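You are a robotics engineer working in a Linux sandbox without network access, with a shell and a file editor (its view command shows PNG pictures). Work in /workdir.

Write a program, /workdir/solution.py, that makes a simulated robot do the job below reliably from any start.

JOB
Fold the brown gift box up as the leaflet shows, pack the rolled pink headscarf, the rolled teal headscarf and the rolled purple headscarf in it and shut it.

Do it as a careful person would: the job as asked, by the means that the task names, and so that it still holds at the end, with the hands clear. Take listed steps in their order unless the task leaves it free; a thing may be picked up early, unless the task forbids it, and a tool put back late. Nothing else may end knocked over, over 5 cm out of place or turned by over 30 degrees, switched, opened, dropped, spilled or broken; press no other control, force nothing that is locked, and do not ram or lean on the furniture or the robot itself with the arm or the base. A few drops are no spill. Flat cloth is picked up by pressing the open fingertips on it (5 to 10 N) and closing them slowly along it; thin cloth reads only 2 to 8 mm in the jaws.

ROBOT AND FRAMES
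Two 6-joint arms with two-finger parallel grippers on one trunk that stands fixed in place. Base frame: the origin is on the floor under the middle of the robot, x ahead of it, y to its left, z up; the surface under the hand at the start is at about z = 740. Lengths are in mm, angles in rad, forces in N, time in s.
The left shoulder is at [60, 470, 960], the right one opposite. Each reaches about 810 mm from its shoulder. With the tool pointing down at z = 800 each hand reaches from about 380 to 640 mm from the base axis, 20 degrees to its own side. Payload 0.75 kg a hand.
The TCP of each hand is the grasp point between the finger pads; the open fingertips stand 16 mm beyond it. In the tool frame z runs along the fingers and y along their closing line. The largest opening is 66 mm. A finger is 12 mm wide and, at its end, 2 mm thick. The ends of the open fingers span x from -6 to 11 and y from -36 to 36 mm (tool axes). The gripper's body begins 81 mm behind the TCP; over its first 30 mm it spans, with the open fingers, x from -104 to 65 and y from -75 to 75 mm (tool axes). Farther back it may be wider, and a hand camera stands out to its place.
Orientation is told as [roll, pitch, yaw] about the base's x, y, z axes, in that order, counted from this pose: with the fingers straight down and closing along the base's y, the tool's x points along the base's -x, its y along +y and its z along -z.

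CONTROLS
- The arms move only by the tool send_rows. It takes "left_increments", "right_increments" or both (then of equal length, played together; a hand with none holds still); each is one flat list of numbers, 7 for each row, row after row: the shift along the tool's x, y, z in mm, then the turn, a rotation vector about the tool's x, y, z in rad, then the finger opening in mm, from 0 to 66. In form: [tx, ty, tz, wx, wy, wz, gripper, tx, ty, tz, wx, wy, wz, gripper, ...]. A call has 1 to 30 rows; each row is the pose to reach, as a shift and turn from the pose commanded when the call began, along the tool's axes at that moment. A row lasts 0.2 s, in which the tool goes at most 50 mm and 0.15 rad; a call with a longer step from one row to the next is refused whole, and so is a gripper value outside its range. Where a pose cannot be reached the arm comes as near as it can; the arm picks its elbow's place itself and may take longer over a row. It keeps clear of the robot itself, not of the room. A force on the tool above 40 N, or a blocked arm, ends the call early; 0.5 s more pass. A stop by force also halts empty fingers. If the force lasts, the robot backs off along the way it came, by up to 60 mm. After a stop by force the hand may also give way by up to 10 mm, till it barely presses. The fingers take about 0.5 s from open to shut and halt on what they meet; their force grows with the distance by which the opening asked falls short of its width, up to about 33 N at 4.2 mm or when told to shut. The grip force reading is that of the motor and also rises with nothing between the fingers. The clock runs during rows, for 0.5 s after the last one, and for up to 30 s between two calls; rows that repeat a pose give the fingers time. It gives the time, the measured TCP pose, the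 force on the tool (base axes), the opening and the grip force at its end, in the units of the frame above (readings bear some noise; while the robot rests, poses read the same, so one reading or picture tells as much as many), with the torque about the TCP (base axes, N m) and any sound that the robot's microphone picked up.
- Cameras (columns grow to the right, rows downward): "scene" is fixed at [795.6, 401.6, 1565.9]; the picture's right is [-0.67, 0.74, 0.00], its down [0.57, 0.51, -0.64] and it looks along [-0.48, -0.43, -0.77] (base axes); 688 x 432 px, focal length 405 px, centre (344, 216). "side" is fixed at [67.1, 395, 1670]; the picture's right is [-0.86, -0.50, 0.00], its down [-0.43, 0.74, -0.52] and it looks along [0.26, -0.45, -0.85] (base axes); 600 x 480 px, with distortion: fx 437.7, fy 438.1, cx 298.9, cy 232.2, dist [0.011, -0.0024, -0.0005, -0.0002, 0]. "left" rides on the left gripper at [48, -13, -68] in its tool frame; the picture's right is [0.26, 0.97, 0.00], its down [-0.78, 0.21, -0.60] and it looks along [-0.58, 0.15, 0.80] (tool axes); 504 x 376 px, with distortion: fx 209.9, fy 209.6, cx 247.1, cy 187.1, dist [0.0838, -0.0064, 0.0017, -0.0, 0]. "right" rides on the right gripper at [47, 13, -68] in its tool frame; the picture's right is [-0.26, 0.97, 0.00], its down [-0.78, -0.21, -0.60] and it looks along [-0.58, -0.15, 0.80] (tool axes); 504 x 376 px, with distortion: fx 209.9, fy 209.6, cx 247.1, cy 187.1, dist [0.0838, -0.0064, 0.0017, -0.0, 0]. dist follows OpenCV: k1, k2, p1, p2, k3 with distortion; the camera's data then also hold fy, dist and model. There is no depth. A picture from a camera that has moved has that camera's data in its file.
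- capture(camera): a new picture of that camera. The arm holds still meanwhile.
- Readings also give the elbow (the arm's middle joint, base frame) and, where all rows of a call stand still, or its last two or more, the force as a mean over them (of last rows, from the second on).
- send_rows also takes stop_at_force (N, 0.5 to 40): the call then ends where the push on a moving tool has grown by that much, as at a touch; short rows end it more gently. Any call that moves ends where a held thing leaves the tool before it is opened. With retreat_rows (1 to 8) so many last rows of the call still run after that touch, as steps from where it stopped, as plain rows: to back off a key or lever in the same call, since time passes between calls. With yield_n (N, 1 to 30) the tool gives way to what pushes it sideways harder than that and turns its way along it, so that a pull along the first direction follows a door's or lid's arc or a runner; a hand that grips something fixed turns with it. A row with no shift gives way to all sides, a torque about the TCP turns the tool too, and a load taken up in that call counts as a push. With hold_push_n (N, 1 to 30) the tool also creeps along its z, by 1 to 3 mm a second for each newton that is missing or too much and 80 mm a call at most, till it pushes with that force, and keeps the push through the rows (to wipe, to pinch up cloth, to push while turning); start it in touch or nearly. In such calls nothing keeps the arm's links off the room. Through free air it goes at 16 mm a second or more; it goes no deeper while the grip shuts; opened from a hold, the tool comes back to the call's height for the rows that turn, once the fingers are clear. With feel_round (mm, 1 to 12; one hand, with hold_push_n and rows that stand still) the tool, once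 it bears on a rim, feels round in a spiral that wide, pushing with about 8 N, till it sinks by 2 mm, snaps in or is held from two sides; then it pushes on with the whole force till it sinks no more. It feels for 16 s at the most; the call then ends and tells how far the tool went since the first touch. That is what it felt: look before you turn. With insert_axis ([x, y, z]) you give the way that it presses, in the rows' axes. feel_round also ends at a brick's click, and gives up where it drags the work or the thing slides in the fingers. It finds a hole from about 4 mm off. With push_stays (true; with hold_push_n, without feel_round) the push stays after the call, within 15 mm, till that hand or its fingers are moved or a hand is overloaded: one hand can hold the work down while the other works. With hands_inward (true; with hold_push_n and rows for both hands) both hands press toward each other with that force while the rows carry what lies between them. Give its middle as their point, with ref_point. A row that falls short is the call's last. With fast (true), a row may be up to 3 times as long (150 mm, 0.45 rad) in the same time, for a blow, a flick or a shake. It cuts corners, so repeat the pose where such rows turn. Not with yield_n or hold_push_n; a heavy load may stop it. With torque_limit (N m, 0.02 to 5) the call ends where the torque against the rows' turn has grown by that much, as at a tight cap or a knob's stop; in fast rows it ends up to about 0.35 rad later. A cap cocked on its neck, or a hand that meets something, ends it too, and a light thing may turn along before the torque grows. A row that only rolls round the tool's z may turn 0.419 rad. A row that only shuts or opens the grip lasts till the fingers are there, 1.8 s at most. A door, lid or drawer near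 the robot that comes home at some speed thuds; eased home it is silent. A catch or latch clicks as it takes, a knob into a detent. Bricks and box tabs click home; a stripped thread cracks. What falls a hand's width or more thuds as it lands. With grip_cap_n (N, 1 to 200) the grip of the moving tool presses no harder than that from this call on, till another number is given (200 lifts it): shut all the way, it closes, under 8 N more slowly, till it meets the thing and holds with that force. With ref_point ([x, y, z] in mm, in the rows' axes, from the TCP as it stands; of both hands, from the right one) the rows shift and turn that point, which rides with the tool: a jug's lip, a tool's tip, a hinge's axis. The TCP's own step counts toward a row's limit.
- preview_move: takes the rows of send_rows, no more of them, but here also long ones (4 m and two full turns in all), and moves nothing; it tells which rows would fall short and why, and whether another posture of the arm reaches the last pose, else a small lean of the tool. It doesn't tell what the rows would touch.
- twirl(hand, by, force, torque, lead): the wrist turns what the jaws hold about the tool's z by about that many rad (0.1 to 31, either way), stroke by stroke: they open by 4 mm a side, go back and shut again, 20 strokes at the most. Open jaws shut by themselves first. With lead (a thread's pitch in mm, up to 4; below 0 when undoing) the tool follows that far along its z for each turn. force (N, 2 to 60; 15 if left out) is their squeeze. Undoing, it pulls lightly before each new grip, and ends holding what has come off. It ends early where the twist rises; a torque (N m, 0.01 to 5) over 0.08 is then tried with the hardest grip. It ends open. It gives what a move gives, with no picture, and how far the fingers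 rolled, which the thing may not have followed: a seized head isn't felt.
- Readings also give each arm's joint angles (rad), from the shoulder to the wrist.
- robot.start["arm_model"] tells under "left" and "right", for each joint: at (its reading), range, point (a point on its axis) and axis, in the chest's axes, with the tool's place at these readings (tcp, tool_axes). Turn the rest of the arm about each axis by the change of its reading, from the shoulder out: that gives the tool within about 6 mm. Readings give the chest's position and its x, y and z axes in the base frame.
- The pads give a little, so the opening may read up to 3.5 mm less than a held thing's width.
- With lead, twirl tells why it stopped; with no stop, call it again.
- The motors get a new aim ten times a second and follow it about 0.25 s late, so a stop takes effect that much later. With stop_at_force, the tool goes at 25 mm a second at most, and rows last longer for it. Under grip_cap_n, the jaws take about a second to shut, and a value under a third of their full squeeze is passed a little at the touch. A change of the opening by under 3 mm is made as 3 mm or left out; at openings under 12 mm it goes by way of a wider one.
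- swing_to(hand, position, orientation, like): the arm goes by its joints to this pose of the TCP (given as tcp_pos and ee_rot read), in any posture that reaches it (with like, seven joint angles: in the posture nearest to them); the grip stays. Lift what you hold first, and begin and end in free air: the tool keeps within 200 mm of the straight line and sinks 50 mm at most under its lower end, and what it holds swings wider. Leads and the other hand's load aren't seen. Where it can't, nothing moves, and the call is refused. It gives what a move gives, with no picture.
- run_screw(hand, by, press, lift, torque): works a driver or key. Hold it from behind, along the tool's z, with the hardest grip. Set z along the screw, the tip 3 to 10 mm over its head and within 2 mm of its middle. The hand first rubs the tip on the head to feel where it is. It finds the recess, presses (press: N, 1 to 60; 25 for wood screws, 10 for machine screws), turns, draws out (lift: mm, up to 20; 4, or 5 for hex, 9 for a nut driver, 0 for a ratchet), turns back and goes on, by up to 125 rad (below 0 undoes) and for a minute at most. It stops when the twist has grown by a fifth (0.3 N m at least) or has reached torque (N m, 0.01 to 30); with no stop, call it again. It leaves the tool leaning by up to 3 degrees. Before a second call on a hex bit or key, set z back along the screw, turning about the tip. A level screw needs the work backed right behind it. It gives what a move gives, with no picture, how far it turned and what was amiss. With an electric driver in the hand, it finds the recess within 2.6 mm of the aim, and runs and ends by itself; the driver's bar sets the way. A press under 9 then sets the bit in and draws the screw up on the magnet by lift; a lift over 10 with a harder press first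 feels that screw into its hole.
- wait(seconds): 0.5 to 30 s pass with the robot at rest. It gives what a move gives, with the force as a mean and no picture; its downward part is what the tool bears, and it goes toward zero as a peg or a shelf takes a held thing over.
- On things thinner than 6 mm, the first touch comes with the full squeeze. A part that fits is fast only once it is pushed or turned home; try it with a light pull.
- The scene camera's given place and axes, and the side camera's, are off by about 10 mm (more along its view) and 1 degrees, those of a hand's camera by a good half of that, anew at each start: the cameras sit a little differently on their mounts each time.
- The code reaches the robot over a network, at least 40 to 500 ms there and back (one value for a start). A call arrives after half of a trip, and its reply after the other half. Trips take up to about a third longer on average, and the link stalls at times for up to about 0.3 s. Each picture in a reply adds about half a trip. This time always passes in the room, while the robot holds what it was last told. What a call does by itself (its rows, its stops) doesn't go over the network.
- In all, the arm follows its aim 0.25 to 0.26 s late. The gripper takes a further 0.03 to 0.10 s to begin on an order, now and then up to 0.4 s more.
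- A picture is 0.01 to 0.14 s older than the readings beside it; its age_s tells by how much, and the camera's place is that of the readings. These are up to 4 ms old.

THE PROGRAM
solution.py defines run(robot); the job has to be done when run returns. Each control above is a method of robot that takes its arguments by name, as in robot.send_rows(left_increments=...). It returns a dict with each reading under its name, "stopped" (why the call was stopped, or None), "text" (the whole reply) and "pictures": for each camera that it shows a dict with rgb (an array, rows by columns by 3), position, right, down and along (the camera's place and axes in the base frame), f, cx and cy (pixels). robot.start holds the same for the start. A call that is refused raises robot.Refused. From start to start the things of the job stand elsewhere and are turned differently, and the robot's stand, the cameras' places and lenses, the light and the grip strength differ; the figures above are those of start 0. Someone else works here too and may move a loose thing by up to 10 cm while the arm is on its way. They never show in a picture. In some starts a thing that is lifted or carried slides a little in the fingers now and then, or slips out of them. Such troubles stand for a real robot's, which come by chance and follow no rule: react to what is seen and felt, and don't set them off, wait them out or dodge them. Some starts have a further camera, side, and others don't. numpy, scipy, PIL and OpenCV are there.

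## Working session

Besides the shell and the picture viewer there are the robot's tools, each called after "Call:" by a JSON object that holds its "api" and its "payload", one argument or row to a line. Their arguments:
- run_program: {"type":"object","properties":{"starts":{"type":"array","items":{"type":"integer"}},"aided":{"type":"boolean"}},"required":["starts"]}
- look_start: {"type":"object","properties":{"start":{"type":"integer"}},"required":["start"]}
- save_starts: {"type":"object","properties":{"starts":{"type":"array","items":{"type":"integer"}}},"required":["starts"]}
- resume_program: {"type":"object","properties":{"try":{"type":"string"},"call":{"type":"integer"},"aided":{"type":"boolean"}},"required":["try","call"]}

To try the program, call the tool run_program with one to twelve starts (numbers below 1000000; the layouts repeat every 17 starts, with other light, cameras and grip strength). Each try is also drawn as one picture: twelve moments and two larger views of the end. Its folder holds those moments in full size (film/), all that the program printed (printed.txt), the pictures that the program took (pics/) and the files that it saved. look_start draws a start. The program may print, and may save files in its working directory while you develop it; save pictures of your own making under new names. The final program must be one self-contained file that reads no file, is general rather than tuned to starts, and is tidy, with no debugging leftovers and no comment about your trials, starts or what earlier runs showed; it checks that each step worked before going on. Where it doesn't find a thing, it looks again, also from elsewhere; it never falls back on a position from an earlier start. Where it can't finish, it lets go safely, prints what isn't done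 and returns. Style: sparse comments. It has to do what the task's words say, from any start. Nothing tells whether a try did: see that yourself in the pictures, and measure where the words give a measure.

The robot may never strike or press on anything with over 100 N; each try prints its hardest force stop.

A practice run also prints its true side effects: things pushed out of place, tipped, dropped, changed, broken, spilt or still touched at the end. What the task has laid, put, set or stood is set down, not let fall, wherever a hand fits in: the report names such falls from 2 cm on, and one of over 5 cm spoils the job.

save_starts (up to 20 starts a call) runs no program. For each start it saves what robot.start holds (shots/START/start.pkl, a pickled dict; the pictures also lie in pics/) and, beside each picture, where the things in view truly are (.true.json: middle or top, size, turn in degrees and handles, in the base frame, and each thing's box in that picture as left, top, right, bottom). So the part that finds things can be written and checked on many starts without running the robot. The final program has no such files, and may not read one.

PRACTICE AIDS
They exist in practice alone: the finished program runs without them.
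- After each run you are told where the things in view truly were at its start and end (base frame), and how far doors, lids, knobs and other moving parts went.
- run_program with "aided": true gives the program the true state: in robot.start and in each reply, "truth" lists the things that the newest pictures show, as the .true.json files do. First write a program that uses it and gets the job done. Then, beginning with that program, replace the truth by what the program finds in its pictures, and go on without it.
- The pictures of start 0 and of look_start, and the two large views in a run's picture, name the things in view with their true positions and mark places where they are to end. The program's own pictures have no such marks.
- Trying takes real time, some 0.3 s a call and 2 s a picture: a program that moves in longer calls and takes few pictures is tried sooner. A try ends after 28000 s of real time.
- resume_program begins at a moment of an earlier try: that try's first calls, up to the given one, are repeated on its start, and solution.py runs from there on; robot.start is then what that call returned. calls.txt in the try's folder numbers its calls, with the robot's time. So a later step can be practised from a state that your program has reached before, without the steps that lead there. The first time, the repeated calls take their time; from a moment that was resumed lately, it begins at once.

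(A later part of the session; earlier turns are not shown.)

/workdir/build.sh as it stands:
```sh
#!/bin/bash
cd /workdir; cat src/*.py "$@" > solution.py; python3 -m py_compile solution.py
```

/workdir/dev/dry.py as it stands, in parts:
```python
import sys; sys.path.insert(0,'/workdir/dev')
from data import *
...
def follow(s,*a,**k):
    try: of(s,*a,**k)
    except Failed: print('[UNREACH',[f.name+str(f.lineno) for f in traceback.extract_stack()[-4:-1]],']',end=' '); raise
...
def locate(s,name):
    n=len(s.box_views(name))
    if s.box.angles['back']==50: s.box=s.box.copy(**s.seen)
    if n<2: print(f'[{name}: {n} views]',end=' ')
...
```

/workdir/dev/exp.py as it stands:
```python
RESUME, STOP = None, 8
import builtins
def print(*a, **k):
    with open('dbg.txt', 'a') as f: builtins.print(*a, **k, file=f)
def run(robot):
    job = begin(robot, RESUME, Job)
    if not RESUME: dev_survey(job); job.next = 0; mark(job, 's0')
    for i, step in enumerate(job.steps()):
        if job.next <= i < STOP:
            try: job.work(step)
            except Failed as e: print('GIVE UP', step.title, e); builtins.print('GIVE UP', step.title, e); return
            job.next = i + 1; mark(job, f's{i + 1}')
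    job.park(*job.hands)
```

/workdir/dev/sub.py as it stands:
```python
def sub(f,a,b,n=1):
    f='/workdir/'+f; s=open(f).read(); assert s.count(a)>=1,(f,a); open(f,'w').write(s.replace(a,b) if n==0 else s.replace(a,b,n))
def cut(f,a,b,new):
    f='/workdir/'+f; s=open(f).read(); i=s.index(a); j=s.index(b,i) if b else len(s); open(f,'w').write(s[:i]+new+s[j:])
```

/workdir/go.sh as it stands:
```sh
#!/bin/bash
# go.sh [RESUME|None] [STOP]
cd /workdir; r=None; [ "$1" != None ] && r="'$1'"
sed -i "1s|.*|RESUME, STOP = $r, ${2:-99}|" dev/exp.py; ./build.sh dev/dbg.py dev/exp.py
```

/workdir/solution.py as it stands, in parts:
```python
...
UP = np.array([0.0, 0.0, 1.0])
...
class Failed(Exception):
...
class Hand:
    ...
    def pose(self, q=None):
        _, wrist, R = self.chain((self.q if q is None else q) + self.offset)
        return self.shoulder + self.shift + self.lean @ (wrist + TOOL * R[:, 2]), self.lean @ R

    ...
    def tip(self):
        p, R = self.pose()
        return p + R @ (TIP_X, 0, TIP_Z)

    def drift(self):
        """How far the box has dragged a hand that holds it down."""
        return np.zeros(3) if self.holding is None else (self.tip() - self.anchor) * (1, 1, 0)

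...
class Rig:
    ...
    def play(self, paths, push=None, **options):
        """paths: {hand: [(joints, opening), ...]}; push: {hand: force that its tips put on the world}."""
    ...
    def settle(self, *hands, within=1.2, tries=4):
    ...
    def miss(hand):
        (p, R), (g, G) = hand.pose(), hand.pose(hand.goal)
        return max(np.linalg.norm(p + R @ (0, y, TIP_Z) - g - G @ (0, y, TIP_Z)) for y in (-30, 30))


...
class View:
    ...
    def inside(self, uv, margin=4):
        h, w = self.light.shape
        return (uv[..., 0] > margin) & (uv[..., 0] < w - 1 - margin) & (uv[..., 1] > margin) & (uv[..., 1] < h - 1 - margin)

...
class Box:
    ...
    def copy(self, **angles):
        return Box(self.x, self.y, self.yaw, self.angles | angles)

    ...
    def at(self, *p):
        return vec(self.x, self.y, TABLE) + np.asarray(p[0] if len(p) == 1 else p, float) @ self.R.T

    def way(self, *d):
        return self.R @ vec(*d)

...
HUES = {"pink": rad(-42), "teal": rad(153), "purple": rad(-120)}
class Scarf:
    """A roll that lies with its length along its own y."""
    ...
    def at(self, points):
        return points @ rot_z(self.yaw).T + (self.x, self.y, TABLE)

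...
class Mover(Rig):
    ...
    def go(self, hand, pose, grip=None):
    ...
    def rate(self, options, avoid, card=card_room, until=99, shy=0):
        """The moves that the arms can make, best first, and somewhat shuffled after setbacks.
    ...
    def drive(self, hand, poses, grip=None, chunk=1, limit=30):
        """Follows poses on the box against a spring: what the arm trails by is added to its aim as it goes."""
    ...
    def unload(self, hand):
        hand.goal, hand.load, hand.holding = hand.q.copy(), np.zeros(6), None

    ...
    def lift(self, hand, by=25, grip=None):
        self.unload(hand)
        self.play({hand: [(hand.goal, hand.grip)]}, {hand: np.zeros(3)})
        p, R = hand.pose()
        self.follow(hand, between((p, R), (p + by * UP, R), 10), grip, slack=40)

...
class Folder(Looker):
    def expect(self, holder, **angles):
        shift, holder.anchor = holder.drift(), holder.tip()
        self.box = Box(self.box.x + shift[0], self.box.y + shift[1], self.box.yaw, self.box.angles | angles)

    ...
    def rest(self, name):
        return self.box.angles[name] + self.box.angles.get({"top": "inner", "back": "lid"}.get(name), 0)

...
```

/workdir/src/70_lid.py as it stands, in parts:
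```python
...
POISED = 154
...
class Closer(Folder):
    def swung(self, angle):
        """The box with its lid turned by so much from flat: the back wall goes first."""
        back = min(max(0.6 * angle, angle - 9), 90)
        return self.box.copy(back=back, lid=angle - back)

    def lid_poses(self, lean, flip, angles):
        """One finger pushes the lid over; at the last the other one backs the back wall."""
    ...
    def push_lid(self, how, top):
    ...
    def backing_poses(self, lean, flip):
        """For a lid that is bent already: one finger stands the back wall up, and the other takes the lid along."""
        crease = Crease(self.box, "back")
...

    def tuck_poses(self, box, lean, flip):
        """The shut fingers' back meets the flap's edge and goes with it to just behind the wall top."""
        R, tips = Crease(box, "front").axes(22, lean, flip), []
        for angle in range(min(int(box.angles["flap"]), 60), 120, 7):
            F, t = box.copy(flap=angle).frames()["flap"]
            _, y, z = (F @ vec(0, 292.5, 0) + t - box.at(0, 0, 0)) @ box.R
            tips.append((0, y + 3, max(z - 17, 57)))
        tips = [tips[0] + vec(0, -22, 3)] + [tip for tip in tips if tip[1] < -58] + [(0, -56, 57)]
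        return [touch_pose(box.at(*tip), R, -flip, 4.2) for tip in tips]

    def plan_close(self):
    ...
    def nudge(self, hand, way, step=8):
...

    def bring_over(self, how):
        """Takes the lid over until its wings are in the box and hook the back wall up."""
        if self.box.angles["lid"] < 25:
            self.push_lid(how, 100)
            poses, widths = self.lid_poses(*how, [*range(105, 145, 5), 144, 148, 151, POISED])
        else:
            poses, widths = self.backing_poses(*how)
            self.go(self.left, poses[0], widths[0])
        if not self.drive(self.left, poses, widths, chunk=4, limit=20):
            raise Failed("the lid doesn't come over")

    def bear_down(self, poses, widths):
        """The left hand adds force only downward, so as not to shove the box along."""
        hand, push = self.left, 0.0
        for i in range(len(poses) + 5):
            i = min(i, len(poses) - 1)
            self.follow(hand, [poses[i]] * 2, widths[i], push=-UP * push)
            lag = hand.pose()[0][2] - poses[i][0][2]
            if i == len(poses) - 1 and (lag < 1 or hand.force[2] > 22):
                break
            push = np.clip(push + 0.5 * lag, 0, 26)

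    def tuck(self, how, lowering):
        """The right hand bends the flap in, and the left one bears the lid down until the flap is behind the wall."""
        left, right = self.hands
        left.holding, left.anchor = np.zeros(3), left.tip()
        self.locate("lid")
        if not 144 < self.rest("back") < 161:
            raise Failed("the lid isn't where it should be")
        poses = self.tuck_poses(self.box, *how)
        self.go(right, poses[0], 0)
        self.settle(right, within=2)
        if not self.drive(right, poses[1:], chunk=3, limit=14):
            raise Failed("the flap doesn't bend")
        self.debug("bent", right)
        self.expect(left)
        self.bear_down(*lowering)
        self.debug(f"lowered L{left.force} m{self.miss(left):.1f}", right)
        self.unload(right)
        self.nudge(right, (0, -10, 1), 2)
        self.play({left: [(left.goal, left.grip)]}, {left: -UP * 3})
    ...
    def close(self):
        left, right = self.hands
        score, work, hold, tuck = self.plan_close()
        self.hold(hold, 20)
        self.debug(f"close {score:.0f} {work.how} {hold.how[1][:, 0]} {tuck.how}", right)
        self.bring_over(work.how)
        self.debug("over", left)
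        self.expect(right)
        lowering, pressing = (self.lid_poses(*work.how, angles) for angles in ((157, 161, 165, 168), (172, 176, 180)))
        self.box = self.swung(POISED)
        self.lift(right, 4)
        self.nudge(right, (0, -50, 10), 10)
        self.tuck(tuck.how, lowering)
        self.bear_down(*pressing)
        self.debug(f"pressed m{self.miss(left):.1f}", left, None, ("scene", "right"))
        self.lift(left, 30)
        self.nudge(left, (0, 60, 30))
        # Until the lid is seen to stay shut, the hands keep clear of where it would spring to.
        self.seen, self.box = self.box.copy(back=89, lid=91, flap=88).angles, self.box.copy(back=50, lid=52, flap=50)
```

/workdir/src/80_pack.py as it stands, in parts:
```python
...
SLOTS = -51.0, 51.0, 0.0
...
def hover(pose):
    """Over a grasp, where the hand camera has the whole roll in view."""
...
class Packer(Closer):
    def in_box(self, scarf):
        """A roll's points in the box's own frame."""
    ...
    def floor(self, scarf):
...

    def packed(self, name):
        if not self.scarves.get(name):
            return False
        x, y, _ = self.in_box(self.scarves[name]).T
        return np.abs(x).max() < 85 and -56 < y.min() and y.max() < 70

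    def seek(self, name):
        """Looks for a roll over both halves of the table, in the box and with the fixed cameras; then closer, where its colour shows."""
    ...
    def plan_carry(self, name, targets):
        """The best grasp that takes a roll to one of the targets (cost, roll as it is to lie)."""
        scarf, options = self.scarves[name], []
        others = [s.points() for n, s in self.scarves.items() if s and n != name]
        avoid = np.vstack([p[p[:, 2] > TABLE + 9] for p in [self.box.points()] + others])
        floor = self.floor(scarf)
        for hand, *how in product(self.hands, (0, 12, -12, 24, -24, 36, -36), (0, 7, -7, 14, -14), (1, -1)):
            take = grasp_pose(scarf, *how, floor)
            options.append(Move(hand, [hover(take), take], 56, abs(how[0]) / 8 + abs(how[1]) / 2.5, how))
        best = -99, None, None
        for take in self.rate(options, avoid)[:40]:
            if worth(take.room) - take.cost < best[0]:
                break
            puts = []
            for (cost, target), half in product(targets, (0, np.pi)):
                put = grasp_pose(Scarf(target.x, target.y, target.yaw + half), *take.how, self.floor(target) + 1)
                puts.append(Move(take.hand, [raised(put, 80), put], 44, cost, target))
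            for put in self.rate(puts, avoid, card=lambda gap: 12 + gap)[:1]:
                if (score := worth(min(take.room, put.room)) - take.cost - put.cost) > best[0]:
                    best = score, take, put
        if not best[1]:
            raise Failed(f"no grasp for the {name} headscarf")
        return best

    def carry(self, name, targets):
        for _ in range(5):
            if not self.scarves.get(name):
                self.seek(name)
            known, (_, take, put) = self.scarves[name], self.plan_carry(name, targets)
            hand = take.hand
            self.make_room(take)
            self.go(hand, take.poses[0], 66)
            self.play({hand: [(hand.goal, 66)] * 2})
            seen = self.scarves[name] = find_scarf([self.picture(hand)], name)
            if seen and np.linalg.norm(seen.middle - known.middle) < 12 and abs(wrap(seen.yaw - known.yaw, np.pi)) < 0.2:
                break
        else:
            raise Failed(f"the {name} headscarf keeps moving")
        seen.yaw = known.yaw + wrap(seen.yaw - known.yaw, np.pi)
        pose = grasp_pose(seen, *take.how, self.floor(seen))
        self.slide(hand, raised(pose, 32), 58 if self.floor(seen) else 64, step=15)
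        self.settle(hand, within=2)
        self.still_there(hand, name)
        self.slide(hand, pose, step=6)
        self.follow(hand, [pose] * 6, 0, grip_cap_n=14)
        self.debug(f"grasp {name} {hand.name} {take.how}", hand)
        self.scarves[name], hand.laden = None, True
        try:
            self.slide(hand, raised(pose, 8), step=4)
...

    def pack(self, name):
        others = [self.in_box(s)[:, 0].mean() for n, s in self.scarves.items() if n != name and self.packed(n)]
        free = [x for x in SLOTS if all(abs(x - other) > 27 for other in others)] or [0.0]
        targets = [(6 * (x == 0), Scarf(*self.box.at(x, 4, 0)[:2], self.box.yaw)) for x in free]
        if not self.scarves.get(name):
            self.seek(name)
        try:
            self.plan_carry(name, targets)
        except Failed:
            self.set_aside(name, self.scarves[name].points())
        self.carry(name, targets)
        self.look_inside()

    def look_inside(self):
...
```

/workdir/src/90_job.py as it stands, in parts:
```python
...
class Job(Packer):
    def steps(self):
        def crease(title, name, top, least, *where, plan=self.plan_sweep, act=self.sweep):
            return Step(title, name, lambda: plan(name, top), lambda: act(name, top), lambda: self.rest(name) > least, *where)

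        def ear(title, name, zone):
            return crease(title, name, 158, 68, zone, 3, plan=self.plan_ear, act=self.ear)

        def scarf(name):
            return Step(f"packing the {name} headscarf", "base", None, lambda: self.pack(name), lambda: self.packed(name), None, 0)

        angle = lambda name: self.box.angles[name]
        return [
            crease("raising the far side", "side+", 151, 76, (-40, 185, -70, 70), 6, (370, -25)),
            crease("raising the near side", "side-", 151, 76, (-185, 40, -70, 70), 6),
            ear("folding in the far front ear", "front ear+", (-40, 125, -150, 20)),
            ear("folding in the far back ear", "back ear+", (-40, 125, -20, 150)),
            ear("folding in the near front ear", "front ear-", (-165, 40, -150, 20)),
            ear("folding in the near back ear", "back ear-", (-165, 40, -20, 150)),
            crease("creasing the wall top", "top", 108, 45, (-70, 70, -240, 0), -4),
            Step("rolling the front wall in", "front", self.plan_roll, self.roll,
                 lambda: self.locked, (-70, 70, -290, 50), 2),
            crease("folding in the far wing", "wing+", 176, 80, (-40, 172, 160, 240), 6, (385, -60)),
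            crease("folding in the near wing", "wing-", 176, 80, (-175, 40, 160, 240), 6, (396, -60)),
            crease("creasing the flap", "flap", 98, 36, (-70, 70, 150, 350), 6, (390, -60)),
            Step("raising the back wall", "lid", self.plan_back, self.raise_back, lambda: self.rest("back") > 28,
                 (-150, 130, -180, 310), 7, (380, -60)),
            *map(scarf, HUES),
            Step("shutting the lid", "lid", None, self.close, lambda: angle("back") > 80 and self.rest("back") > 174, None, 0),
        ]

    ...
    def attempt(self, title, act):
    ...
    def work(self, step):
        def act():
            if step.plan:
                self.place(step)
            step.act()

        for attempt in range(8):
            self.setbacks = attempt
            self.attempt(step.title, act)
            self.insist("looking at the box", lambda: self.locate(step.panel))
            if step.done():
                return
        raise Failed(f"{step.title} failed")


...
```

```bash
cd /workdir; cat > /tmp/e.py <<'E'
import sys; sys.path.insert(0,'/workdir/dev')
from sub import *
f='src/70_lid.py'
sub(f,"if tip[1] < -58] + [(0, -56, 57)]","if tip[1] < -55] + [(0, -53, 57)]")
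cut(f,"    def bring_over(self, how):","        # Until the lid is seen",'''    def bring_over(self, how):
        """Takes the lid over until its wings are in the box and hook the back wall up."""
        hand = self.left
        if self.box.angles["lid"] < 25:
            self.push_lid(how, 100)
            poses, widths = self.lid_poses(*how, [*range(105, 145, 5), 144, 148, 151, POISED])
        else:
            poses, widths = self.backing_poses(*how)
            self.go(hand, poses[0], widths[0])
        self.drive(hand, poses, widths, chunk=4, limit=20)
        if np.linalg.norm(hand.force) > 13:
            hand.load = 0.4 * hand.load
            self.follow(hand, [hand.pose(hand.goal)] * 2, push=np.zeros(3))
        self.debug(f"over {np.linalg.norm(hand.pose()[0] - poses[-1][0] - self.right.drift()):.1f}", hand)
        if np.linalg.norm(hand.pose()[0] - poses[-1][0] - self.right.drift()) > 8 or np.linalg.norm(hand.force) > 18:
            raise Failed("the lid doesn't come over")

    def bear_down(self, poses, widths):
        """The left hand adds force only downward, so as not to shove the box along. Tells whether the lid gave way."""
        hand, push = self.left, 0.0
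        for i in range(len(poses) + 6):
            i = min(i, len(poses) - 1)
            self.follow(hand, [poses[i]] * 2, widths[i], push=-UP * push)
            lag = hand.pose()[0][2] - poses[i][0][2]
            if hand.force[2] > 22 or i == len(poses) - 1 and lag < 1:
                break
            push = np.clip(push + min(0.5 * lag, 4), 0, 26)
        return hand.pose()[0][2] - poses[-1][0][2] < 2.5

    def tucked(self):
        return self.rest("back") > 170 or self.rest("back") > 160 and self.box.angles["flap"] > 74

    def tuck(self, how, lowering):
        """The right hand bends the flap in, and the left one bears the lid down until the flap is behind the wall."""
        left, right = self.hands
        if not 144 < self.rest("back") < 165:
            raise Failed("the lid isn't where it should be")
        poses = self.tuck_poses(self.box, *how)
        self.go(right, poses[0], 0)
        self.settle(right, within=2)
        if not self.drive(right, poses[1:], chunk=3, limit=14):
            raise Failed("the flap doesn't bend")
        self.debug("bent", right)
        self.expect(left)
        if not self.bear_down(*lowering):
            # The flap's edge stands on the wall top.
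            self.debug(f"stuck L{left.force} m{self.miss(left):.1f}", right)
            self.follow(left, lowering[0][:1] * 2, lowering[1][0], push=np.zeros(3))
            self.expect(left)
            p, R = right.pose(right.goal)
            self.drive(right, [(p + self.box.way(0, y, 0), R) for y in (2, 4, 6)], chunk=3, limit=14)
            self.debug("bent more", right)
            self.bear_down(*lowering)
        self.debug(f"lowered L{left.force} m{self.miss(left):.1f}", right)
        self.unload(right)
        self.nudge(right, (0, -10, 1), 2)
        self.play({left: [(left.goal, left.grip)]}, {left: -UP * 3})
        self.nudge(right, (0, -50, 30), 10)
        self.box = self.swung(168).copy(flap=92)
        self.locate("lid")
        if not self.tucked():
            raise Failed("the flap stayed outside")

    def close(self):
        left, right = self.hands
        score, work, hold, tuck = self.plan_close()
        self.hold(hold, 20)
        self.debug(f"close {score:.0f} {work.how} {hold.how[1][:, 0]} {tuck.how}", right)
        self.bring_over(work.how)
        self.expect(right)
        lowering, pressing = (self.lid_poses(*work.how, angles) for angles in ((157, 161, 165, 168), (172, 176, 180)))
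        self.box = self.swung(max(POISED, self.rest("back")))
        self.lift(right, 4)
        self.nudge(right, (0, -50, 10), 10)
        left.holding, left.anchor = np.zeros(3), left.tip()
        self.locate("lid")
        if not self.tucked():
            self.tuck(tuck.how, lowering)
        self.bear_down(*pressing)
        self.debug(f"pressed m{self.miss(left):.1f}", left, None, ("scene", "right"))
        self.lift(left, 30)
        self.nudge(left, (0, 60, 30))
''')
f='src/80_pack.py'
sub(f,'''    def packed(self, name):
        if not self.scarves.get(name):
            return False
''','''    def inside(self, name):
        return bool(self.scarves.get(name)) and (np.abs(self.in_box(self.scarves[name]).mean(0)[:2]) < (90, 65)).all()

    def packed(self, name):
        if not self.inside(name):
            return False
''')
sub(f,'''        floor = self.floor(scarf)
        for hand''','''        floor, snug = self.floor(scarf), lambda gap: 12 + gap
        width, card = (48, snug) if self.inside(name) else (56, card_room)
        for hand''')
sub(f,"[hover(take), take], 56,","[hover(take), take], width,")
sub(f,"self.rate(options, avoid)[:40]","self.rate(options, avoid, card)[:40]")
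sub(f,"self.rate(puts, avoid, card=lambda gap: 12 + gap)","self.rate(puts, avoid, snug)")
sub(f,"58 if self.floor(seen) else 64, step=15","48 if self.inside(name) else 58 if self.floor(seen) else 64, step=15")
cut(f,"    def pack(self, name):","        try:\n            self.plan_carry",'''    def pack(self, name):
        if not self.scarves.get(name):
            self.seek(name)
        if self.packed(name):
            return
        others = [self.in_box(s)[:, 0].mean() for n, s in self.scarves.items() if n != name and self.inside(n)]
        free = [x for x in SLOTS if all(abs(x - other) > 27 for other in others)] or [0.0]
        targets = [(6 * (x == 0), Scarf(*self.box.at(x, 5, 0)[:2], self.box.yaw)) for x in free]
''')
open('/workdir/'+f,'a').write('''
    def shut(self):
        """Rolls that have slid forward would be under the flap, so they are laid right first."""
        if self.rest("back") < 125:
            if self.setbacks:
                self.look_inside()
            for name in [*HUES] * 2:
                self.attempt(f"laying the {name} headscarf right", partial(self.pack, name))
            if not all(map(self.inside, HUES)):
                raise Failed("a headscarf is not in the box")
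        self.close()
''')
f='src/90_job.py'
sub(f,'None, self.close, lambda','None, self.shut, lambda')
sub(f,'for attempt in range(8):','for attempt in range(12):')
E
python3 /tmp/e.py; git diff --stat 2>/dev/null; diff -r backup/src_067 src | grep -c '^[<>]'; ./build.sh; python3 dev/dry.py 4 14 2>&1 | cut -c1-300; cp backup/final_067.py solution.py; grep -n "def gap" -A14 src/45_room.py | head -60
```

```text
87
 4: 6 9 >392,-5,0 5 6 4 4 piL[0,0]12@510,360 >386,-45,-8 teR[0,0]12@390,-400 -2 >398,-25,0 puR[0,0]11@540,-340 1 10 >386,-85,0 9 13 12 piL[12,0]12@335,-80 teR[0,0]14@437,-80 puR[0,0]7@386,-80  689c 75s
14: 6 >386,-25,12 9 >344,-25,8 6 6 >386,-25,12 5 4 piL[0,0]14@360,360 >362,-5,-4 teR[0,0]10@390,-420 -1 piL[0,0]13@390,400 >368,35,0 1 >374,-45,4 12 >332,-65,-12 8 13 10 piL[0,0]14@283,-50 teR[0,0]14@383,-71 puR[0,0]6@333,-60  774c 97s
59:    def gap(self, points):
60-        points = (points - self.p) @ self.R
61-        points = points[(np.abs(points - (-20, 0, -110)) < (135, 125, 175)).all(1)]
62-        if not len(points):
63-            return 48.0
64-        return min(solid_gap(points, self.blocks[:, 0], self.blocks[:, 1]).min(), finger_gap(points, self.width).min())
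65-
66:    def gap_to_arm(self, other):
67-        between = np.linalg.norm(self.forearm[:, None] - other.forearm, axis=2).min() - 90
68-        for a, b in ((self, other), (other, self)):
69-            arm = solid_gap((b.forearm - a.p) @ a.R, BODY[:, 0], BODY[:, 1]).min() - 45
70-            between = min(between, arm, a.gap(np.vstack([b.body, b.fingers])))
71-        return between
72-
73-
74-class Leaflet:
75-    """The leaning card on its stand: the middle of its foot, and the way it leans back."""
76-    WIDTH, DEPTH, HEIGHT, LEAN = 420.0, 193.0, 265.0, rad(35)
77-
78-    def __init__(self, x, y, yaw):
79-        self.foot, self.R = vec(x, y, TABLE), rot_z(yaw)
80-
81:    def gap(self, points):
82-        x, y, z = ((points - self.foot) @ self.R).T
83-        return outside(np.array([np.maximum(z * np.sin(self.LEAN) - x * np.cos(self.LEAN), x - self.DEPTH - 20),
84-                                 np.abs(y) - self.WIDTH / 2, z - self.HEIGHT]))
85-
86-
87-def room_gap(shape, leaflet, shy=0):
88-    """How far an arm is from the table, the robot's own stand and the leaflet."""
89-    points = np.vstack([shape.body, shape.fingers])
90-    gaps = [shape.body[:, 2].min() - TABLE - 10, solid_gap(shape.forearm[:4], PLATE[:, 0], PLATE[:, 1]).min() - 40]
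91-    if points[:, 0].min() < 230:
92-        gaps.append(solid_gap(points, PLATE[:, 0], PLATE[:, 1]).min() - shy)
93-    if leaflet:
94-        gaps += [leaflet.gap(points).min(), leaflet.gap(shape.forearm).min() - 45]
95-    return min(gaps)
```

```bash
cd /workdir; ./go.sh None
```

```text
(no output)
```

Call:
{"api": "run_program", "payload": {
  "starts": [74,82],
  "aided": true
}}

```text
start 74: the program ran to its end; ended at 2529 s after 1377 calls; force stops 1, the hardest at 40 N; side effects: none; picture: runs/069_start74/film.png
truly, at the start (base frame, mm): brown gift box middle [347.0, -21.0, 741.0], turned 36.0 degrees; rolled pink headscarf middle [308.0, 334.0, 752.0], turned -133.0 degrees; brown gift box inside top [346.0, -20.0, 743.0], turned 36.0 degrees; rolled teal headscarf middle [433.0, -248.0, 752.0], turned -76.0 degrees; rolled purple headscarf middle [351.0, -356.0, 752.0], turned -145.0 degrees; brown gift box back wall middle [292.0, 57.0, 741.0], turned to -0.0 degrees (shut 90.0, open 0.0); brown gift box right back ear middle [390.0, 126.0, 741.0], turned to 0.0 degrees (shut 90.0, open 0.0); brown gift box right side middle [446.0, 49.0, 741.0], turned to 0.0 degrees (shut 90.0, open 0.0); brown gift box lid middle [239.0, 130.0, 741.0], turned to -0.0 degrees (shut 90.0, open 0.0); brown gift box right lid wing middle [327.0, 197.0, 741.0], turned to 0.0 degrees (shut 90.0, open 0.0); brown gift box left back ear middle [194.0, -14.0, 741.0], turned to 0.0 degrees (shut 90.0, open 0.0); brown gift box front wall middle [403.0, -99.0, 741.0], turned to -0.0 degrees (shut 90.0, open 0.0); brown gift box right front ear middle [502.0, -30.0, 741.0], turned to -0.0 degrees (shut 90.0, open 0.0); brown gift box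 left side middle [249.0, -92.0, 741.0], turned to 0.0 degrees (shut 90.0, open 0.0); brown gift box left lid wing middle [148.0, 68.0, 741.0], turned to 0.0 degrees (shut 90.0, open 0.0); brown gift box lid flap middle [189.0, 200.0, 741.0], turned to 0.0 degrees (shut 90.0, open 0.0)
truly, at the end (base frame, mm): brown gift box middle [388.0, -67.0, 741.0], turned -5.0 degrees; rolled pink headscarf middle [335.0, -59.0, 755.0], turned -6.0 degrees; brown gift box inside top [388.0, -65.0, 743.0], turned -5.0 degrees; rolled teal headscarf middle [443.0, -68.0, 755.0], turned 173.0 degrees; rolled purple headscarf middle [388.0, -66.0, 755.0], turned 174.0 degrees; brown gift box wall top middle [382.0, -135.0, 790.0], turned to 79.8 degrees (shut 90.0, open 0.0); brown gift box left front ear middle [315.0, -129.0, 766.0], turned to 89.6 degrees (shut 90.0, open 0.0); brown gift box front wall middle [382.0, -138.0, 766.0], turned to 89.5 degrees (shut 90.0, open 0.0); brown gift box inner wall middle [383.0, -131.0, 767.0], turned to 99.2 degrees (shut 90.0, open 0.0); brown gift box lid flap middle [383.0, -127.0, 763.0], turned to 84.5 degrees (shut 90.0, open 0.0); brown gift box right front ear middle [450.0, -140.0, 766.0], turned to 89.6 degrees (shut 90.0, open 0.0); brown gift box lid middle [388.0, -60.0, 786.0], turned to 95.2 degrees (shut 90.0, open 0.0); brown gift box left side middle [292.0, -59.0, 766.0], turned to 89.7 degrees (shut 90.0, open 0.0); brown gift box left lid wing middle [297.0, -54.0, 768.0], turned to 90.6 degrees (shut 90.0, open 0.0); brown gift box right side middle [484.0, -74.0, 766.0], turned to 89.7 degrees (shut 90.0, open 0.0); brown gift box right lid wing middle [480.0, -69.0, 768.0], turned to 89.9 degrees (shut 90.0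, open 0.0)
truly, parts that move: brown gift box back wall turns from 90 (shut) to 0 (open) degrees: -0 at the start, -0.1 to 90.6 on the way, 87.5 at the end; brown gift box right back ear turns from 90 (shut) to 0 (open) degrees: 0 at the start, -23.1 to 156.6 on the way, 89.4 at the end; brown gift box right side turns from 90 (shut) to 0 (open) degrees: 0 at the start, 0 to 145.4 on the way, 89.7 at the end; brown gift box lid turns from 90 (shut) to 0 (open) degrees: -0 at the start, -0.4 to 95.3 on the way, 95.2 at the end; brown gift box right lid wing turns from 90 (shut) to 0 (open) degrees: 0 at the start, 0 to 172 on the way, 89.9 at the end; brown gift box left back ear turns from 90 (shut) to 0 (open) degrees: 0 at the start, -33.1 to 150.7 on the way, 89.4 at the end; brown gift box front wall turns from 90 (shut) to 0 (open) degrees: -0 at the start, -0 to 91.9 on the way, 89.5 at the end; brown gift box right front ear turns from 90 (shut) to 0 (open) degrees: -0 at the start, -23.1 to 154.2 on the way, 89.6 at the end

start 82: the program ran to its end; ended at 2427 s after 1329 calls; force stops 1, the hardest at 40 N; side effects: none; picture: runs/069_start82/film.png
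truly, at the start (base frame, mm): brown gift box middle [248.0, -14.0, 741.0], turned -10.0 degrees; rolled pink headscarf middle [344.0, 351.0, 752.0], turned 117.0 degrees; brown gift box inside top [249.0, -12.0, 743.0], turned -10.0 degrees; rolled teal headscarf middle [341.0, -264.0, 752.0], turned 95.0 degrees; rolled purple headscarf middle [259.0, -446.0, 752.0], turned 130.0 degrees; brown gift box right back ear middle [384.0, 58.0, 741.0], turned to 0.0 degrees (shut 90.0, open 0.0); brown gift box back wall middle [265.0, 80.0, 741.0], turned to -0.0 degrees (shut 90.0, open 0.0); brown gift box right lid wing middle [390.0, 153.0, 741.0], turned to 0.0 degrees (shut 90.0, open 0.0); brown gift box lid middle [281.0, 169.0, 741.0], turned to -0.0 degrees (shut 90.0, open 0.0); brown gift box right side middle [367.0, -35.0, 741.0], turned to 0.0 degrees (shut 90.0, open 0.0); brown gift box lid flap middle [296.0, 254.0, 741.0], turned to 0.0 degrees (shut 90.0, open 0.0); brown gift box left back ear middle [147.0, 101.0, 741.0], turned to 0.0 degrees (shut 90.0, open 0.0); brown gift box left lid wing middle [173.0, 192.0, 741.0], turned to 0.0 degrees (shut 90.0, open 0.0); brown gift box right front ear middle [350.0, -131.0, 741.0], turned to -0.0 degrees (shut 90.0, open 0.0); brown gift box front wall middle [232.0, -108.0, 741.0], turned to -0.0 degrees (shut 90.0, open 0.0); leaflet middle [621.0, -90.0, 873.0], turned -72.0 degrees
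truly, at the end (base frame, mm): brown gift box middle [382.0, -77.0, 741.0], turned 3.0 degrees; rolled pink headscarf middle [330.0, -72.0, 755.0], turned 3.0 degrees; brown gift box inside top [382.0, -75.0, 743.0], turned 3.0 degrees; rolled teal headscarf middle [437.0, -73.0, 755.0], turned -177.0 degrees; rolled purple headscarf middle [383.0, -74.0, 755.0], turned -178.0 degrees; brown gift box left front ear middle [317.0, -149.0, 766.0], turned to 89.6 degrees (shut 90.0, open 0.0); brown gift box wall top middle [385.0, -146.0, 790.0], turned to 79.1 degrees (shut 90.0, open 0.0); brown gift box front wall middle [385.0, -149.0, 766.0], turned to 89.5 degrees (shut 90.0, open 0.0); brown gift box lid flap middle [385.0, -137.0, 773.0], turned to 88.0 degrees (shut 90.0, open 0.0); brown gift box inner wall middle [385.0, -142.0, 767.0], turned to 99.9 degrees (shut 90.0, open 0.0); brown gift box right front ear middle [453.0, -142.0, 766.0], turned to 89.6 degrees (shut 90.0, open 0.0); brown gift box left lid wing middle [290.0, -78.0, 773.0], turned to 90.3 degrees (shut 90.0, open 0.0); brown gift box left side middle [285.0, -82.0, 766.0], turned to 89.0 degrees (shut 90.0, open 0.0); brown gift box lid middle [381.0, -70.0, 791.0], turned to 91.4 degrees (shut 90.0, open 0.0); brown gift box right lid wing middle [474.0, -69.0, 773.0], turned to 89.0 degrees (shut 90.0, open 0.0); brown gift box right side middle [478.0, -72.0, 766.0], turned to 89.0 degrees (shut 90.0, open 0.0)
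truly, parts that move: brown gift box right back ear turns from 90 (shut) to 0 (open) degrees: 0 at the start, -23.8 to 153.3 on the way, 89.4 at the end; brown gift box back wall turns from 90 (shut) to 0 (open) degrees: -0 at the start, -0.1 to 90.6 on the way, 87.2 at the end; brown gift box right lid wing turns from 90 (shut) to 0 (open) degrees: 0 at the start, 0 to 172 on the way, 89 at the end; brown gift box lid turns from 90 (shut) to 0 (open) degrees: -0 at the start, -1.3 to 91.4 on the way, 91.4 at the end; brown gift box right side turns from 90 (shut) to 0 (open) degrees: 0 at the start, 0 to 145.4 on the way, 89 at the end; brown gift box lid flap turns from 90 (shut) to 0 (open) degrees: 0 at the start, 0 to 101.6 on the way, 88 at the end; brown gift box left back ear turns from 90 (shut) to 0 (open) degrees: 0 at the start, -30.7 to 156.5 on the way, 89.4 at the end; brown gift box left lid wing turns from 90 (shut) to 0 (open) degrees: 0 at the start, 0 to 172 on the way, 90.3 at the end
```

```bash
cd /workdir; python3 dev/rep.py '069*'; for r in 069_start74 069_start82; do echo == $r; sed -n '/MARK s15/,$p' runs/$r/dbg.txt | cut -c1-220; done; grep -h "poked\| sweep" runs/069_*/dbg.txt | cut -c1-190
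```

```text
== 069_start74
gauge [-1.7 -2.9 -0.4] pi [ 1.   2.  -0.1] te [-0.2  0.2 -0.9] pu [-1.7  0.9  2.2] leaf [552.4 102.7] 4
 |s0 100:side+=0
  raising the far side: the side+ stayed flat
 115:side+=0 139:side+=25 166:side+=79 |s1 190:side-=19{backear-:(5,0)} 219:side-=80 |s2 > 276:base(mv -14,-3,8) 315:fe+=80 |s3 355:be+=81 |s4 > 385:base 419:fe-=82 |s5 460:be-=79 |s6 ~504
  creasing the wall top: the headscarf is not in the fingers
 526:top0 550:top12 575:top54 |s7 > 608:base 629:front28 ~672 ~674
  TROUBLE 695 ['stops so far: 1, the hardest at 40 N', 'stopped in row 2 (left hand): the force on the tool passed its limit at 40 N (the readings are
  rolling the front wall in: stopped in row 2 (left hand): the force on the tool passed its limit at 40 N (the readings are from after the sto
 715:front88 |s8 > 748:base 769:wing+=13 796:wing+=91 |s9 819:wing-=0
  folding in the near wing: the wing- stayed flat
 835:wing-=0 853:wing-=4
  folding in the near wing: the wing- stayed flat
 869:wing-=5 888:wing-=38 917:wing-=97 |s10 938:flap6
  creasing the flap: the flap stayed flat
 953:flap5 975:flap41 1000:flap52 |s11 1027:back16,lid4 1051:back30,lid16{lid:(16,10),backear-:(77,83)} |s12
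  packing the pink headscarf: the pink headscarf has moved
 1072:base 1121:base |s13 1170:base{flap:(56,50)} |s14 1216:base{flap:(58,50)} |s15
  shutting the lid: the lid doesn't come over
 1251:back49,lid31 1278:back90,lid64{backear+:(83,90),wing+:(78,90),backear-:(83,90)} 1312:back88,lid91(sh 0.53){flap:(92,85),backear+:(80,90),wing+:(78,90),backear-:(79,90)} 1331:back80,lid93{back:(80,88),backear+:(84,90),wing+:(78,90),backear-:(84,90)} 1355:back87,lid91(sh 0.54){backear+:(83,89),wing+:(78,90),backear-:(84,89)} 1374:back86,lid91{flap:(50,84),wing+:(78,90),backear-:(84,89)} |s16
== 069_start82
gauge [ 3.1  0.6 -0.1] pi [ 0.4  0.9 -0. ] te [ 2.1  0.1 -3.2] pu [-1.3 -0.5  2. ] leaf [ 536.1 -120. ] 18
 |s0 101:side+=13 133:side+=78 |s1 > 200:base(mv -19,0,-3) > 229:base 251:side-=25 280:side-=78 |s2 > 311:base(mv 8,1,2) 348:fe+=83(mv -7,3,0) |s3 > 380:base ~401 415:be+=79 |s4 > 446:base > 477:base 510:fe-=80 |s5 553:be-=81 |s6 > 585:base 608:top10 633:top49 |s7 655:front26 ~702 ~708 ~709 ~712 769:front89 |s8 790:wing+=8{wing+:(8,18)}
  folding in the far wing: the wing+ stayed flat
 804:wing+=13{wing+:(13,18)} 841:wing+=90 |s9 > 875:base(mv -5,10,-1) 896:wing-=36 926:wing-=96 |s10 946:flap22 969:flap49 |s11 > 1004:base(mv 8,-4,2) 1032:back16,lid0
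  TROUBLE 1033 ['head pan, tilt: [-0.143, 0.97]', 'stops so far: 1, the hardest at 40 N', 'stopped in row 26 (left hand): the force on the tool passed
  raising the back wall: stopped in row 26 (left hand): the force on the tool passed its limit at 40 N (the readings are from after the stop);
 1053:back16,lid0 1084:back33,lid11 |s12 1126:base |s13 1170:base |s14
  packing the purple headscarf: the purple headscarf has moved
 1192:base 1252:base{flap:(54,47)} |s15 1282:back91,lid59(sh 0.51){backear+:(82,90),wing+:(0,90),backear-:(83,90)} 1305:back87,lid86{backear+:(82,89),wing+:(0,89),backear-:(79,89)} 1326:back87,lid90{flap:(50,88),backear+:(84,89),wing+:(0,89),backear-:(83,89)} |s16
== 069_start74
MARK s15 1217
  1223 close 10 (0, 1) [ 0.  -0.7 -0.7] (0, -1) w0.0/0 g26 F[ 1.3  3.2 17.2] [385.0, -63.0] -5.0 1 {}
  1234 over 4.7 w51.9/52 g0 F[-5.8 12.7 12. ] d[-0.5 -1.4] H[ 1.2  1.1 17.6] [385.0, -65.0] -5.0  {'back': 90.6, 'lid': 59.7, 'back ear+': 90.1, 'back ear-': 90.1}
shutting the lid: the lid doesn't come over
 L1251 lid 3v 0.62 [ 1.4 -0.9  0.1] {'back': 49, 'lid': 31, 'flap': 50}  err [-0.5  0.6  0.5] 
  1261 close 10 (0, 1) [ 0.  -0.7 -0.7] (0, -1) w0.0/0 g25 F[ 2.9 -1.2 16.7] [385.0, -65.0] -5.0  {}
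  1269 over 3.2 w52.4/52 g1 F[-1.2  4.6  8.2] d[-0.4 -0.6] H[ 5.5 -1.6 16.4] [385.0, -65.0] -5.0  {'back': 90.5, 'lid': 61.1, 'back ear+': 90.0, 'back ear-': 90.0}
 L1278 lid 2v 0.66 [ 0.2  1.  -0.1] {'back': 90, 'lid': 64, 'flap': 41, 'wing+': 78}  err [-0.6  1.   0.2] {'back ear+': (83, 90), 'wing+': (78, 90), 'back ear-': (83, 90)}
  1288 bent w0.0/0 g26 F[-3.7 -5.4 -0.7] d[-1.4 -0.5] H[2.7 3.9 6.9] [385.0, -65.0] -5.0  {'flap': 110.7}
  1293 stuck L[-6.  10.4 22.7] m8.0 w0.0/0 g25 F[-2.8 -9.5 -3.7] d[0.5 0.5] H[-6.  10.4 22.7] [386.0, -66.0] -5.0  {'flap': 109.0, 'lid': 67.6}
  1297 bent more w0.0/0 g26 F[ -8.2 -18.3  -0.7] d[0.3 0.8] H[ 2.5 15.5 11.4] [386.0, -66.0] -5.0  {'flap': 107.6, 'back': 86.2, 'lid': 73.2}
  1303 lowered L[-4.5 14.9 24.4] m12.4 w0.0/0 g26 F[ -2.3 -14.4  -3.8] d[6.3 5.1] H[-4.5 14.9 24.4] [391.0, -66.0] -5.0  {'flap': 109.8, 'lid': 72.0}
 L1312 lid 2v 0.53 [4.4 1.1 0.5] {'back': 88, 'lid': 91, 'flap': 92}  err [-0.1  0.1  0.1] {'flap': (92, 85), 'back ear+': (80, 90), 'wing+': (78, 90), 'back ear-': (79, 90)}
  1317 pressed m4.4 w62.5/63 g0 F[-0.4  1.5  3.1] [388.0, -63.0] -5.0  {}
 L1331 lid 3v 0.60 [-1.5 -2.4  0.1] {'back': 80, 'lid': 93, 'flap': 88, 'back ear-': 84}  err [-1.4 -1.5  0.2] {'back': (80, 88), 'back ear+': (84, 90), 'wing+': (78, 90), 'back ear-': (84, 90)}
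  1339 close 12 (0, 1) [-0.3  0.6  0.7] (0, -1) w0.0/0 g25 F[0.7 0.9 0.4] [388.0, -63.0] -5.0  {}
  1346 over 2.0 w51.9/52 g0 F[-2.2  3.2  0.6] d[-2.   1.7] H[ 0.7 -0.4  0.3] [388.0, -67.0] -5.0  {}
 L1355 lid 2v 0.54 [ 2.9 -1.8  0.2] {'back': 87, 'lid': 91, 'flap': 87}  err [-0.6  1.1  0.2] {'back ear+': (83, 89), 'wing+': (78, 90), 'back ear-': (84, 89)}
  1360 pressed m1.7 w63.1/63 g0 F[-0.9  1.8  0. ] [388.0, -67.0] -5.0  {}
 L1374 lid 3v 0.62 [ 0.6 -2.2  0.2] {'back': 86, 'lid': 91, 'flap': 50}  err [ 0.1 -1.1  0.4] {'flap': (50, 84), 'wing+': (78, 90), 'back ear-': (84, 89)}
MARK s16 1375
== 069_start82
MARK s15 1253
  1261 close 10 (0, 1) [ 0.  -0.7 -0.7] (0, -1) w0.0/0 g18 F[-2.8 -1.4 21.3] [383.0, -70.0] 5.0  {}
  1273 over 4.4 w51.4/52 g0 F[-6.1 14.1  8.2] d[ 0.4 -0.1] H[-1.3 -0.5 21.1] [383.0, -70.0] 5.0  {'flap': 45.1, 'back': 90.6, 'lid': 60.0, 'back ear+': 90.1, 'back ear-': 90.1}
 L1282 lid 2v 0.51 [ 0.6 -4.2 -0.7] {'back': 91, 'lid': 59, 'flap': 43, 'wing+': 0}  err [ 0.   0.8 -0.1] {'back ear+': (82, 90), 'wing+': (0, 90), 'back ear-': (83, 90)}
  1291 bent w0.0/0 g18 F[ 3.4 -1.1 -2.1] d[-5.4 -5.7] H[-1.8  1.7  3.2] [380.0, -73.0] 3.0  {'flap': 97.6, 'lid': 64.1}
  1296 lowered L[-1.3  1.7  7.5] m5.9 w0.0/0 g18 F[ 2.2 -2.5 -0.8] d[ 0.2 -1. ] H[-1.3  1.7  7.5] [381.0, -76.0] 3.0  {'flap': 95.6, 'back': 86.4, 'lid': 83.4}
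 L1305 lid 2v 0.55 [ 1.1  4.1 -1.6] {'back': 87, 'lid': 86, 'flap': 90}  err [-0.2  1.   0. ] {'back ear+': (82, 89), 'wing+': (0, 89), 'back ear-': (79, 89)}
  1312 pressed m6.4 w64.8/63 g2 F[-0.5 -1.7  4.6] [382.0, -77.0] 3.0  {'lid': 91.0, 'flap': 88.3}
 L1326 lid 3v 0.63 [ 1.9 -0.9  0.2] {'back': 87, 'lid': 90, 'flap': 50, 'back ear-': 83}  err [1.  1.4 0.3] {'flap': (50, 88), 'back ear+': (84, 89), 'wing+': (0, 89), 'back ear-': (83, 89)}
MARK s16 1327
  85 sweep side+ left [-30.   0.   1.  40.  20.  40.] 13 w35.9/36 g0 F[ 1.4  3.3 26.4] [347.0, -21.0] 36.0  {}
  93 poked tips [-67.   26.3 -27.1  20.5] w40.0/40 g0 F[ 2.  -2.6 -2. ] d[-0.4 -0.9] H[-6.7 -2.9 25.4] [346.0, -23.0] 36.0  {}
  123 sweep side+ left [-30.   0.   1.  40.  20.  40.] 13 w35.9/36 g0 F[-2.9 -2.6 23.6] [346.0, -22.0] 36.0  {}
  132 poked tips [-8.7 41.8 33.3 37.3] w41.8/40 g6 F[12.1  6.9  6.5] d[ 0.1 -0. ] H[-9.1 -5.6 22.7] [346.0, -22.0] 36.0  {'side+': 49.5}
  173 sweep side- right [-30. -15.  -1.  66.   6.  12.] 9 w36.1/36 g0 F[ 2.  -0.1 22.2] [347.0, -22.0] 36.0  {}
  183 poked tips [-33.1  39.7  33.1  35. ] w66.0/66 g0 F[-9.7 -6.5  4.9] d[-0.  -0.4] H[ 7.1  6.6 25.5] [347.0, -22.0] 36.0  {'side-': 46.4}
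  534 sweep top right [-30. -15.  -1.  40.  20.  40.] -3 w13.6/14 g0 F[-0.6 -0.8 19.3] [402.0, -22.0] 6.0  {}
  543 poked tips [-7.5 46.4 34.2 41.4] w41.6/40 g5 F[  2.5 -11.2   6.6] d[-0.1  0.3] H[ 2.   2.7 23.3] [402.0, -21.0] 7.0  {'top': 37.2, 'inner': 14.9}
  755 sweep wing+ left [ 0.  0. -1. 66. 12. 12.] 10 w35.9/36 g0 F[-2.2 -0.3 22.1] [388.0, -64.0] 0.0  {}
  762 poked tips [-35.5  30.9  30.8  26.3] w66.0/66 g1 F[17.9 -0.3  4.3] d[-0.5  0.8] H[-10.2   0.5  21.6] [390.0, -62.0] 1.0  {'wing+': 37.9}
  805 sweep wing- left [ 0.  0.  1. 66.  6. 12.] 8 w35.9/36 g0 F[-7.5 -7.4 24.8] [390.0, -62.0] 1.0  {}
  812 poked tips [-68.4  37.4  -2.7  30.9] w65.6/66 g0 F[-0.1 -0.1 -2.6] d[ 2.3 -0.6] H[ 4.  -2.6 16.7] [391.0, -63.0] 0.0  {}
  841 sweep wing- left [ 0.  0. -1. 66. 12. 40.] 8 w36.1/36 g0 F[-3.9 -3.9 25.3] [391.0, -62.0] 0.0  {}
  846 poked tips [-66.6  37.4  -1.   31.1] w65.6/66 g0 F[-0.5  0.  -1.6] d[ 2.6 -0.4] H[ 5.6 -0.4 22.6] [392.0, -63.0] -1.0  {'wing-': 3.4}
  875 sweep wing- left [ 0.  0. -1. 66.  6. 40.] 8 w36.1/36 g0 F[ 0.4 -2.5 27. ] [392.0, -63.0] -1.0  {}
  881 poked tips [-57.3  36.9   8.8  31.2] w66.0/66 g2 F[-4.6 -1.5 -3.2] d[-0.5  1.1] H[ 3.  -6.4 23.7] [392.0, -63.0] -1.0  {'wing-': 78.4}
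  925 sweep flap left [30.  0.  1. 40. 20. 12.] 13 w35.9/36 g0 F[-3.3 -3.8 25. ] [391.0, -63.0] -1.0  {}
  931 poked tips [-44.1  36.7  -4.5  31.1] w39.6/40 g0 F[ 0.4  0.1 -2.6] d[1.7 2.3] H[-0.4 -8.6 21.6] [388.0, -64.0] -3.0  {'flap': 2.6}
  960 sweep flap left [30.  0.  1. 40. 20. 12.] 13 w35.9/36 g0 F[-2.8 -4.1 21.4] [388.0, -63.0] -3.0  {}
  968 poked tips [-36.4  35.    3.6  29.8] w40.0/40 g1 F[ 1.3  3.7 -1.8] d[ 0.4 -0.9] H[ -2.7 -12.4  21.6] [385.0, -65.0] -4.0  {'flap': 82.4}
  86 sweep side+ right [30.  0.  1. 40. 20. 40.] 7 w36.0/36 g0 F[ 1.7 -4.2 23.4] [248.0, -13.0] -10.0  {}
  94 poked tips [-9.1 38.5 33.4 33.7] w42.3/40 g6 F[13.4 -3.4  5.3] d[-0.4  0.1] H[-7.   2.9 25.6] [247.0, -13.0] -10.0  {'side+': 43.5}
  235 sweep side- right [-30. -15.  -1.  66.   6.  12.] 8 w36.0/36 g0 F[ 1.7  0.8 21. ] [380.0, -46.0] 12.0  {}
  244 poked tips [-40.9  44.   25.4  38.9] w66.1/66 g0 F[-11.5  -3.2   7.5] d[1.5 0.9] H[ 5.8  4.8 18.1] [383.0, -45.0] 13.0  {'side-': 56.3}
  593 sweep top right [-30. -15.  -1.  40.  20.  40.] -2 w13.6/14 g0 F[ 1.7 -5.7 17.3] [373.0, -27.0] 5.0  {}
  601 poked tips [-6.  43.6 36.2 38.8] w42.0/40 g5 F[  3.2 -11.2   5.3] d[-0.6  0.1] H[ 1.2  4.  22.5] [372.0, -26.0] 5.0  {'top': 34.2, 'inner': 14.6}
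  778 sweep wing+ left [ 0.  0. -1. 66. 20. 40.] 13 w36.0/36 g0 F[-0.3  0.8 19.5] [374.0, -22.0] 5.0  {}
  783 poked tips [-36.9  32.3  29.5  27.6] w66.1/66 g0 F[15.5  1.3  5.6] d[-1.8 -0.8] H[-7.4  1.4 21.7] [374.0, -22.0] 5.0  {'wing+': 44.3}
  814 sweep wing+ left [ 0.  0. -1. 40. 20. 40.] 13 w36.0/36 g0 F[-0.7 -1.7 22.6] [372.0, -29.0] 6.0  {}
  881 sweep wing- right [  0. -15.  -1.  66.   6.  12.] 7 w35.7/36 g0 F[ 0.5  0.5 21.4] [419.0, -137.0] 15.0  {}
  889 poked tips [-87.   52.2 -21.2  44.1] w66.1/66 g0 F[-0.7 -3.   0.3] d[-0.5 -0. ] H[ 6.2  6.1 28.8] [419.0, -137.0] 15.0  {'wing-': 36.4}
  934 sweep flap left [30.  0.  1. 40. 20. 12.] 13 w36.0/36 g0 F[-0.7 -0.4 20.6] [420.0, -137.0] 15.0  {}
  939 poked tips [-33.8  43.6   6.   37.3] w39.9/40 g0 F[-0.5  0.6 -1.1] d[ 0.8 -0.7] H[ 2.3 -7.9 22.2] [418.0, -140.0] 14.0  {'flap': 21.7}
```

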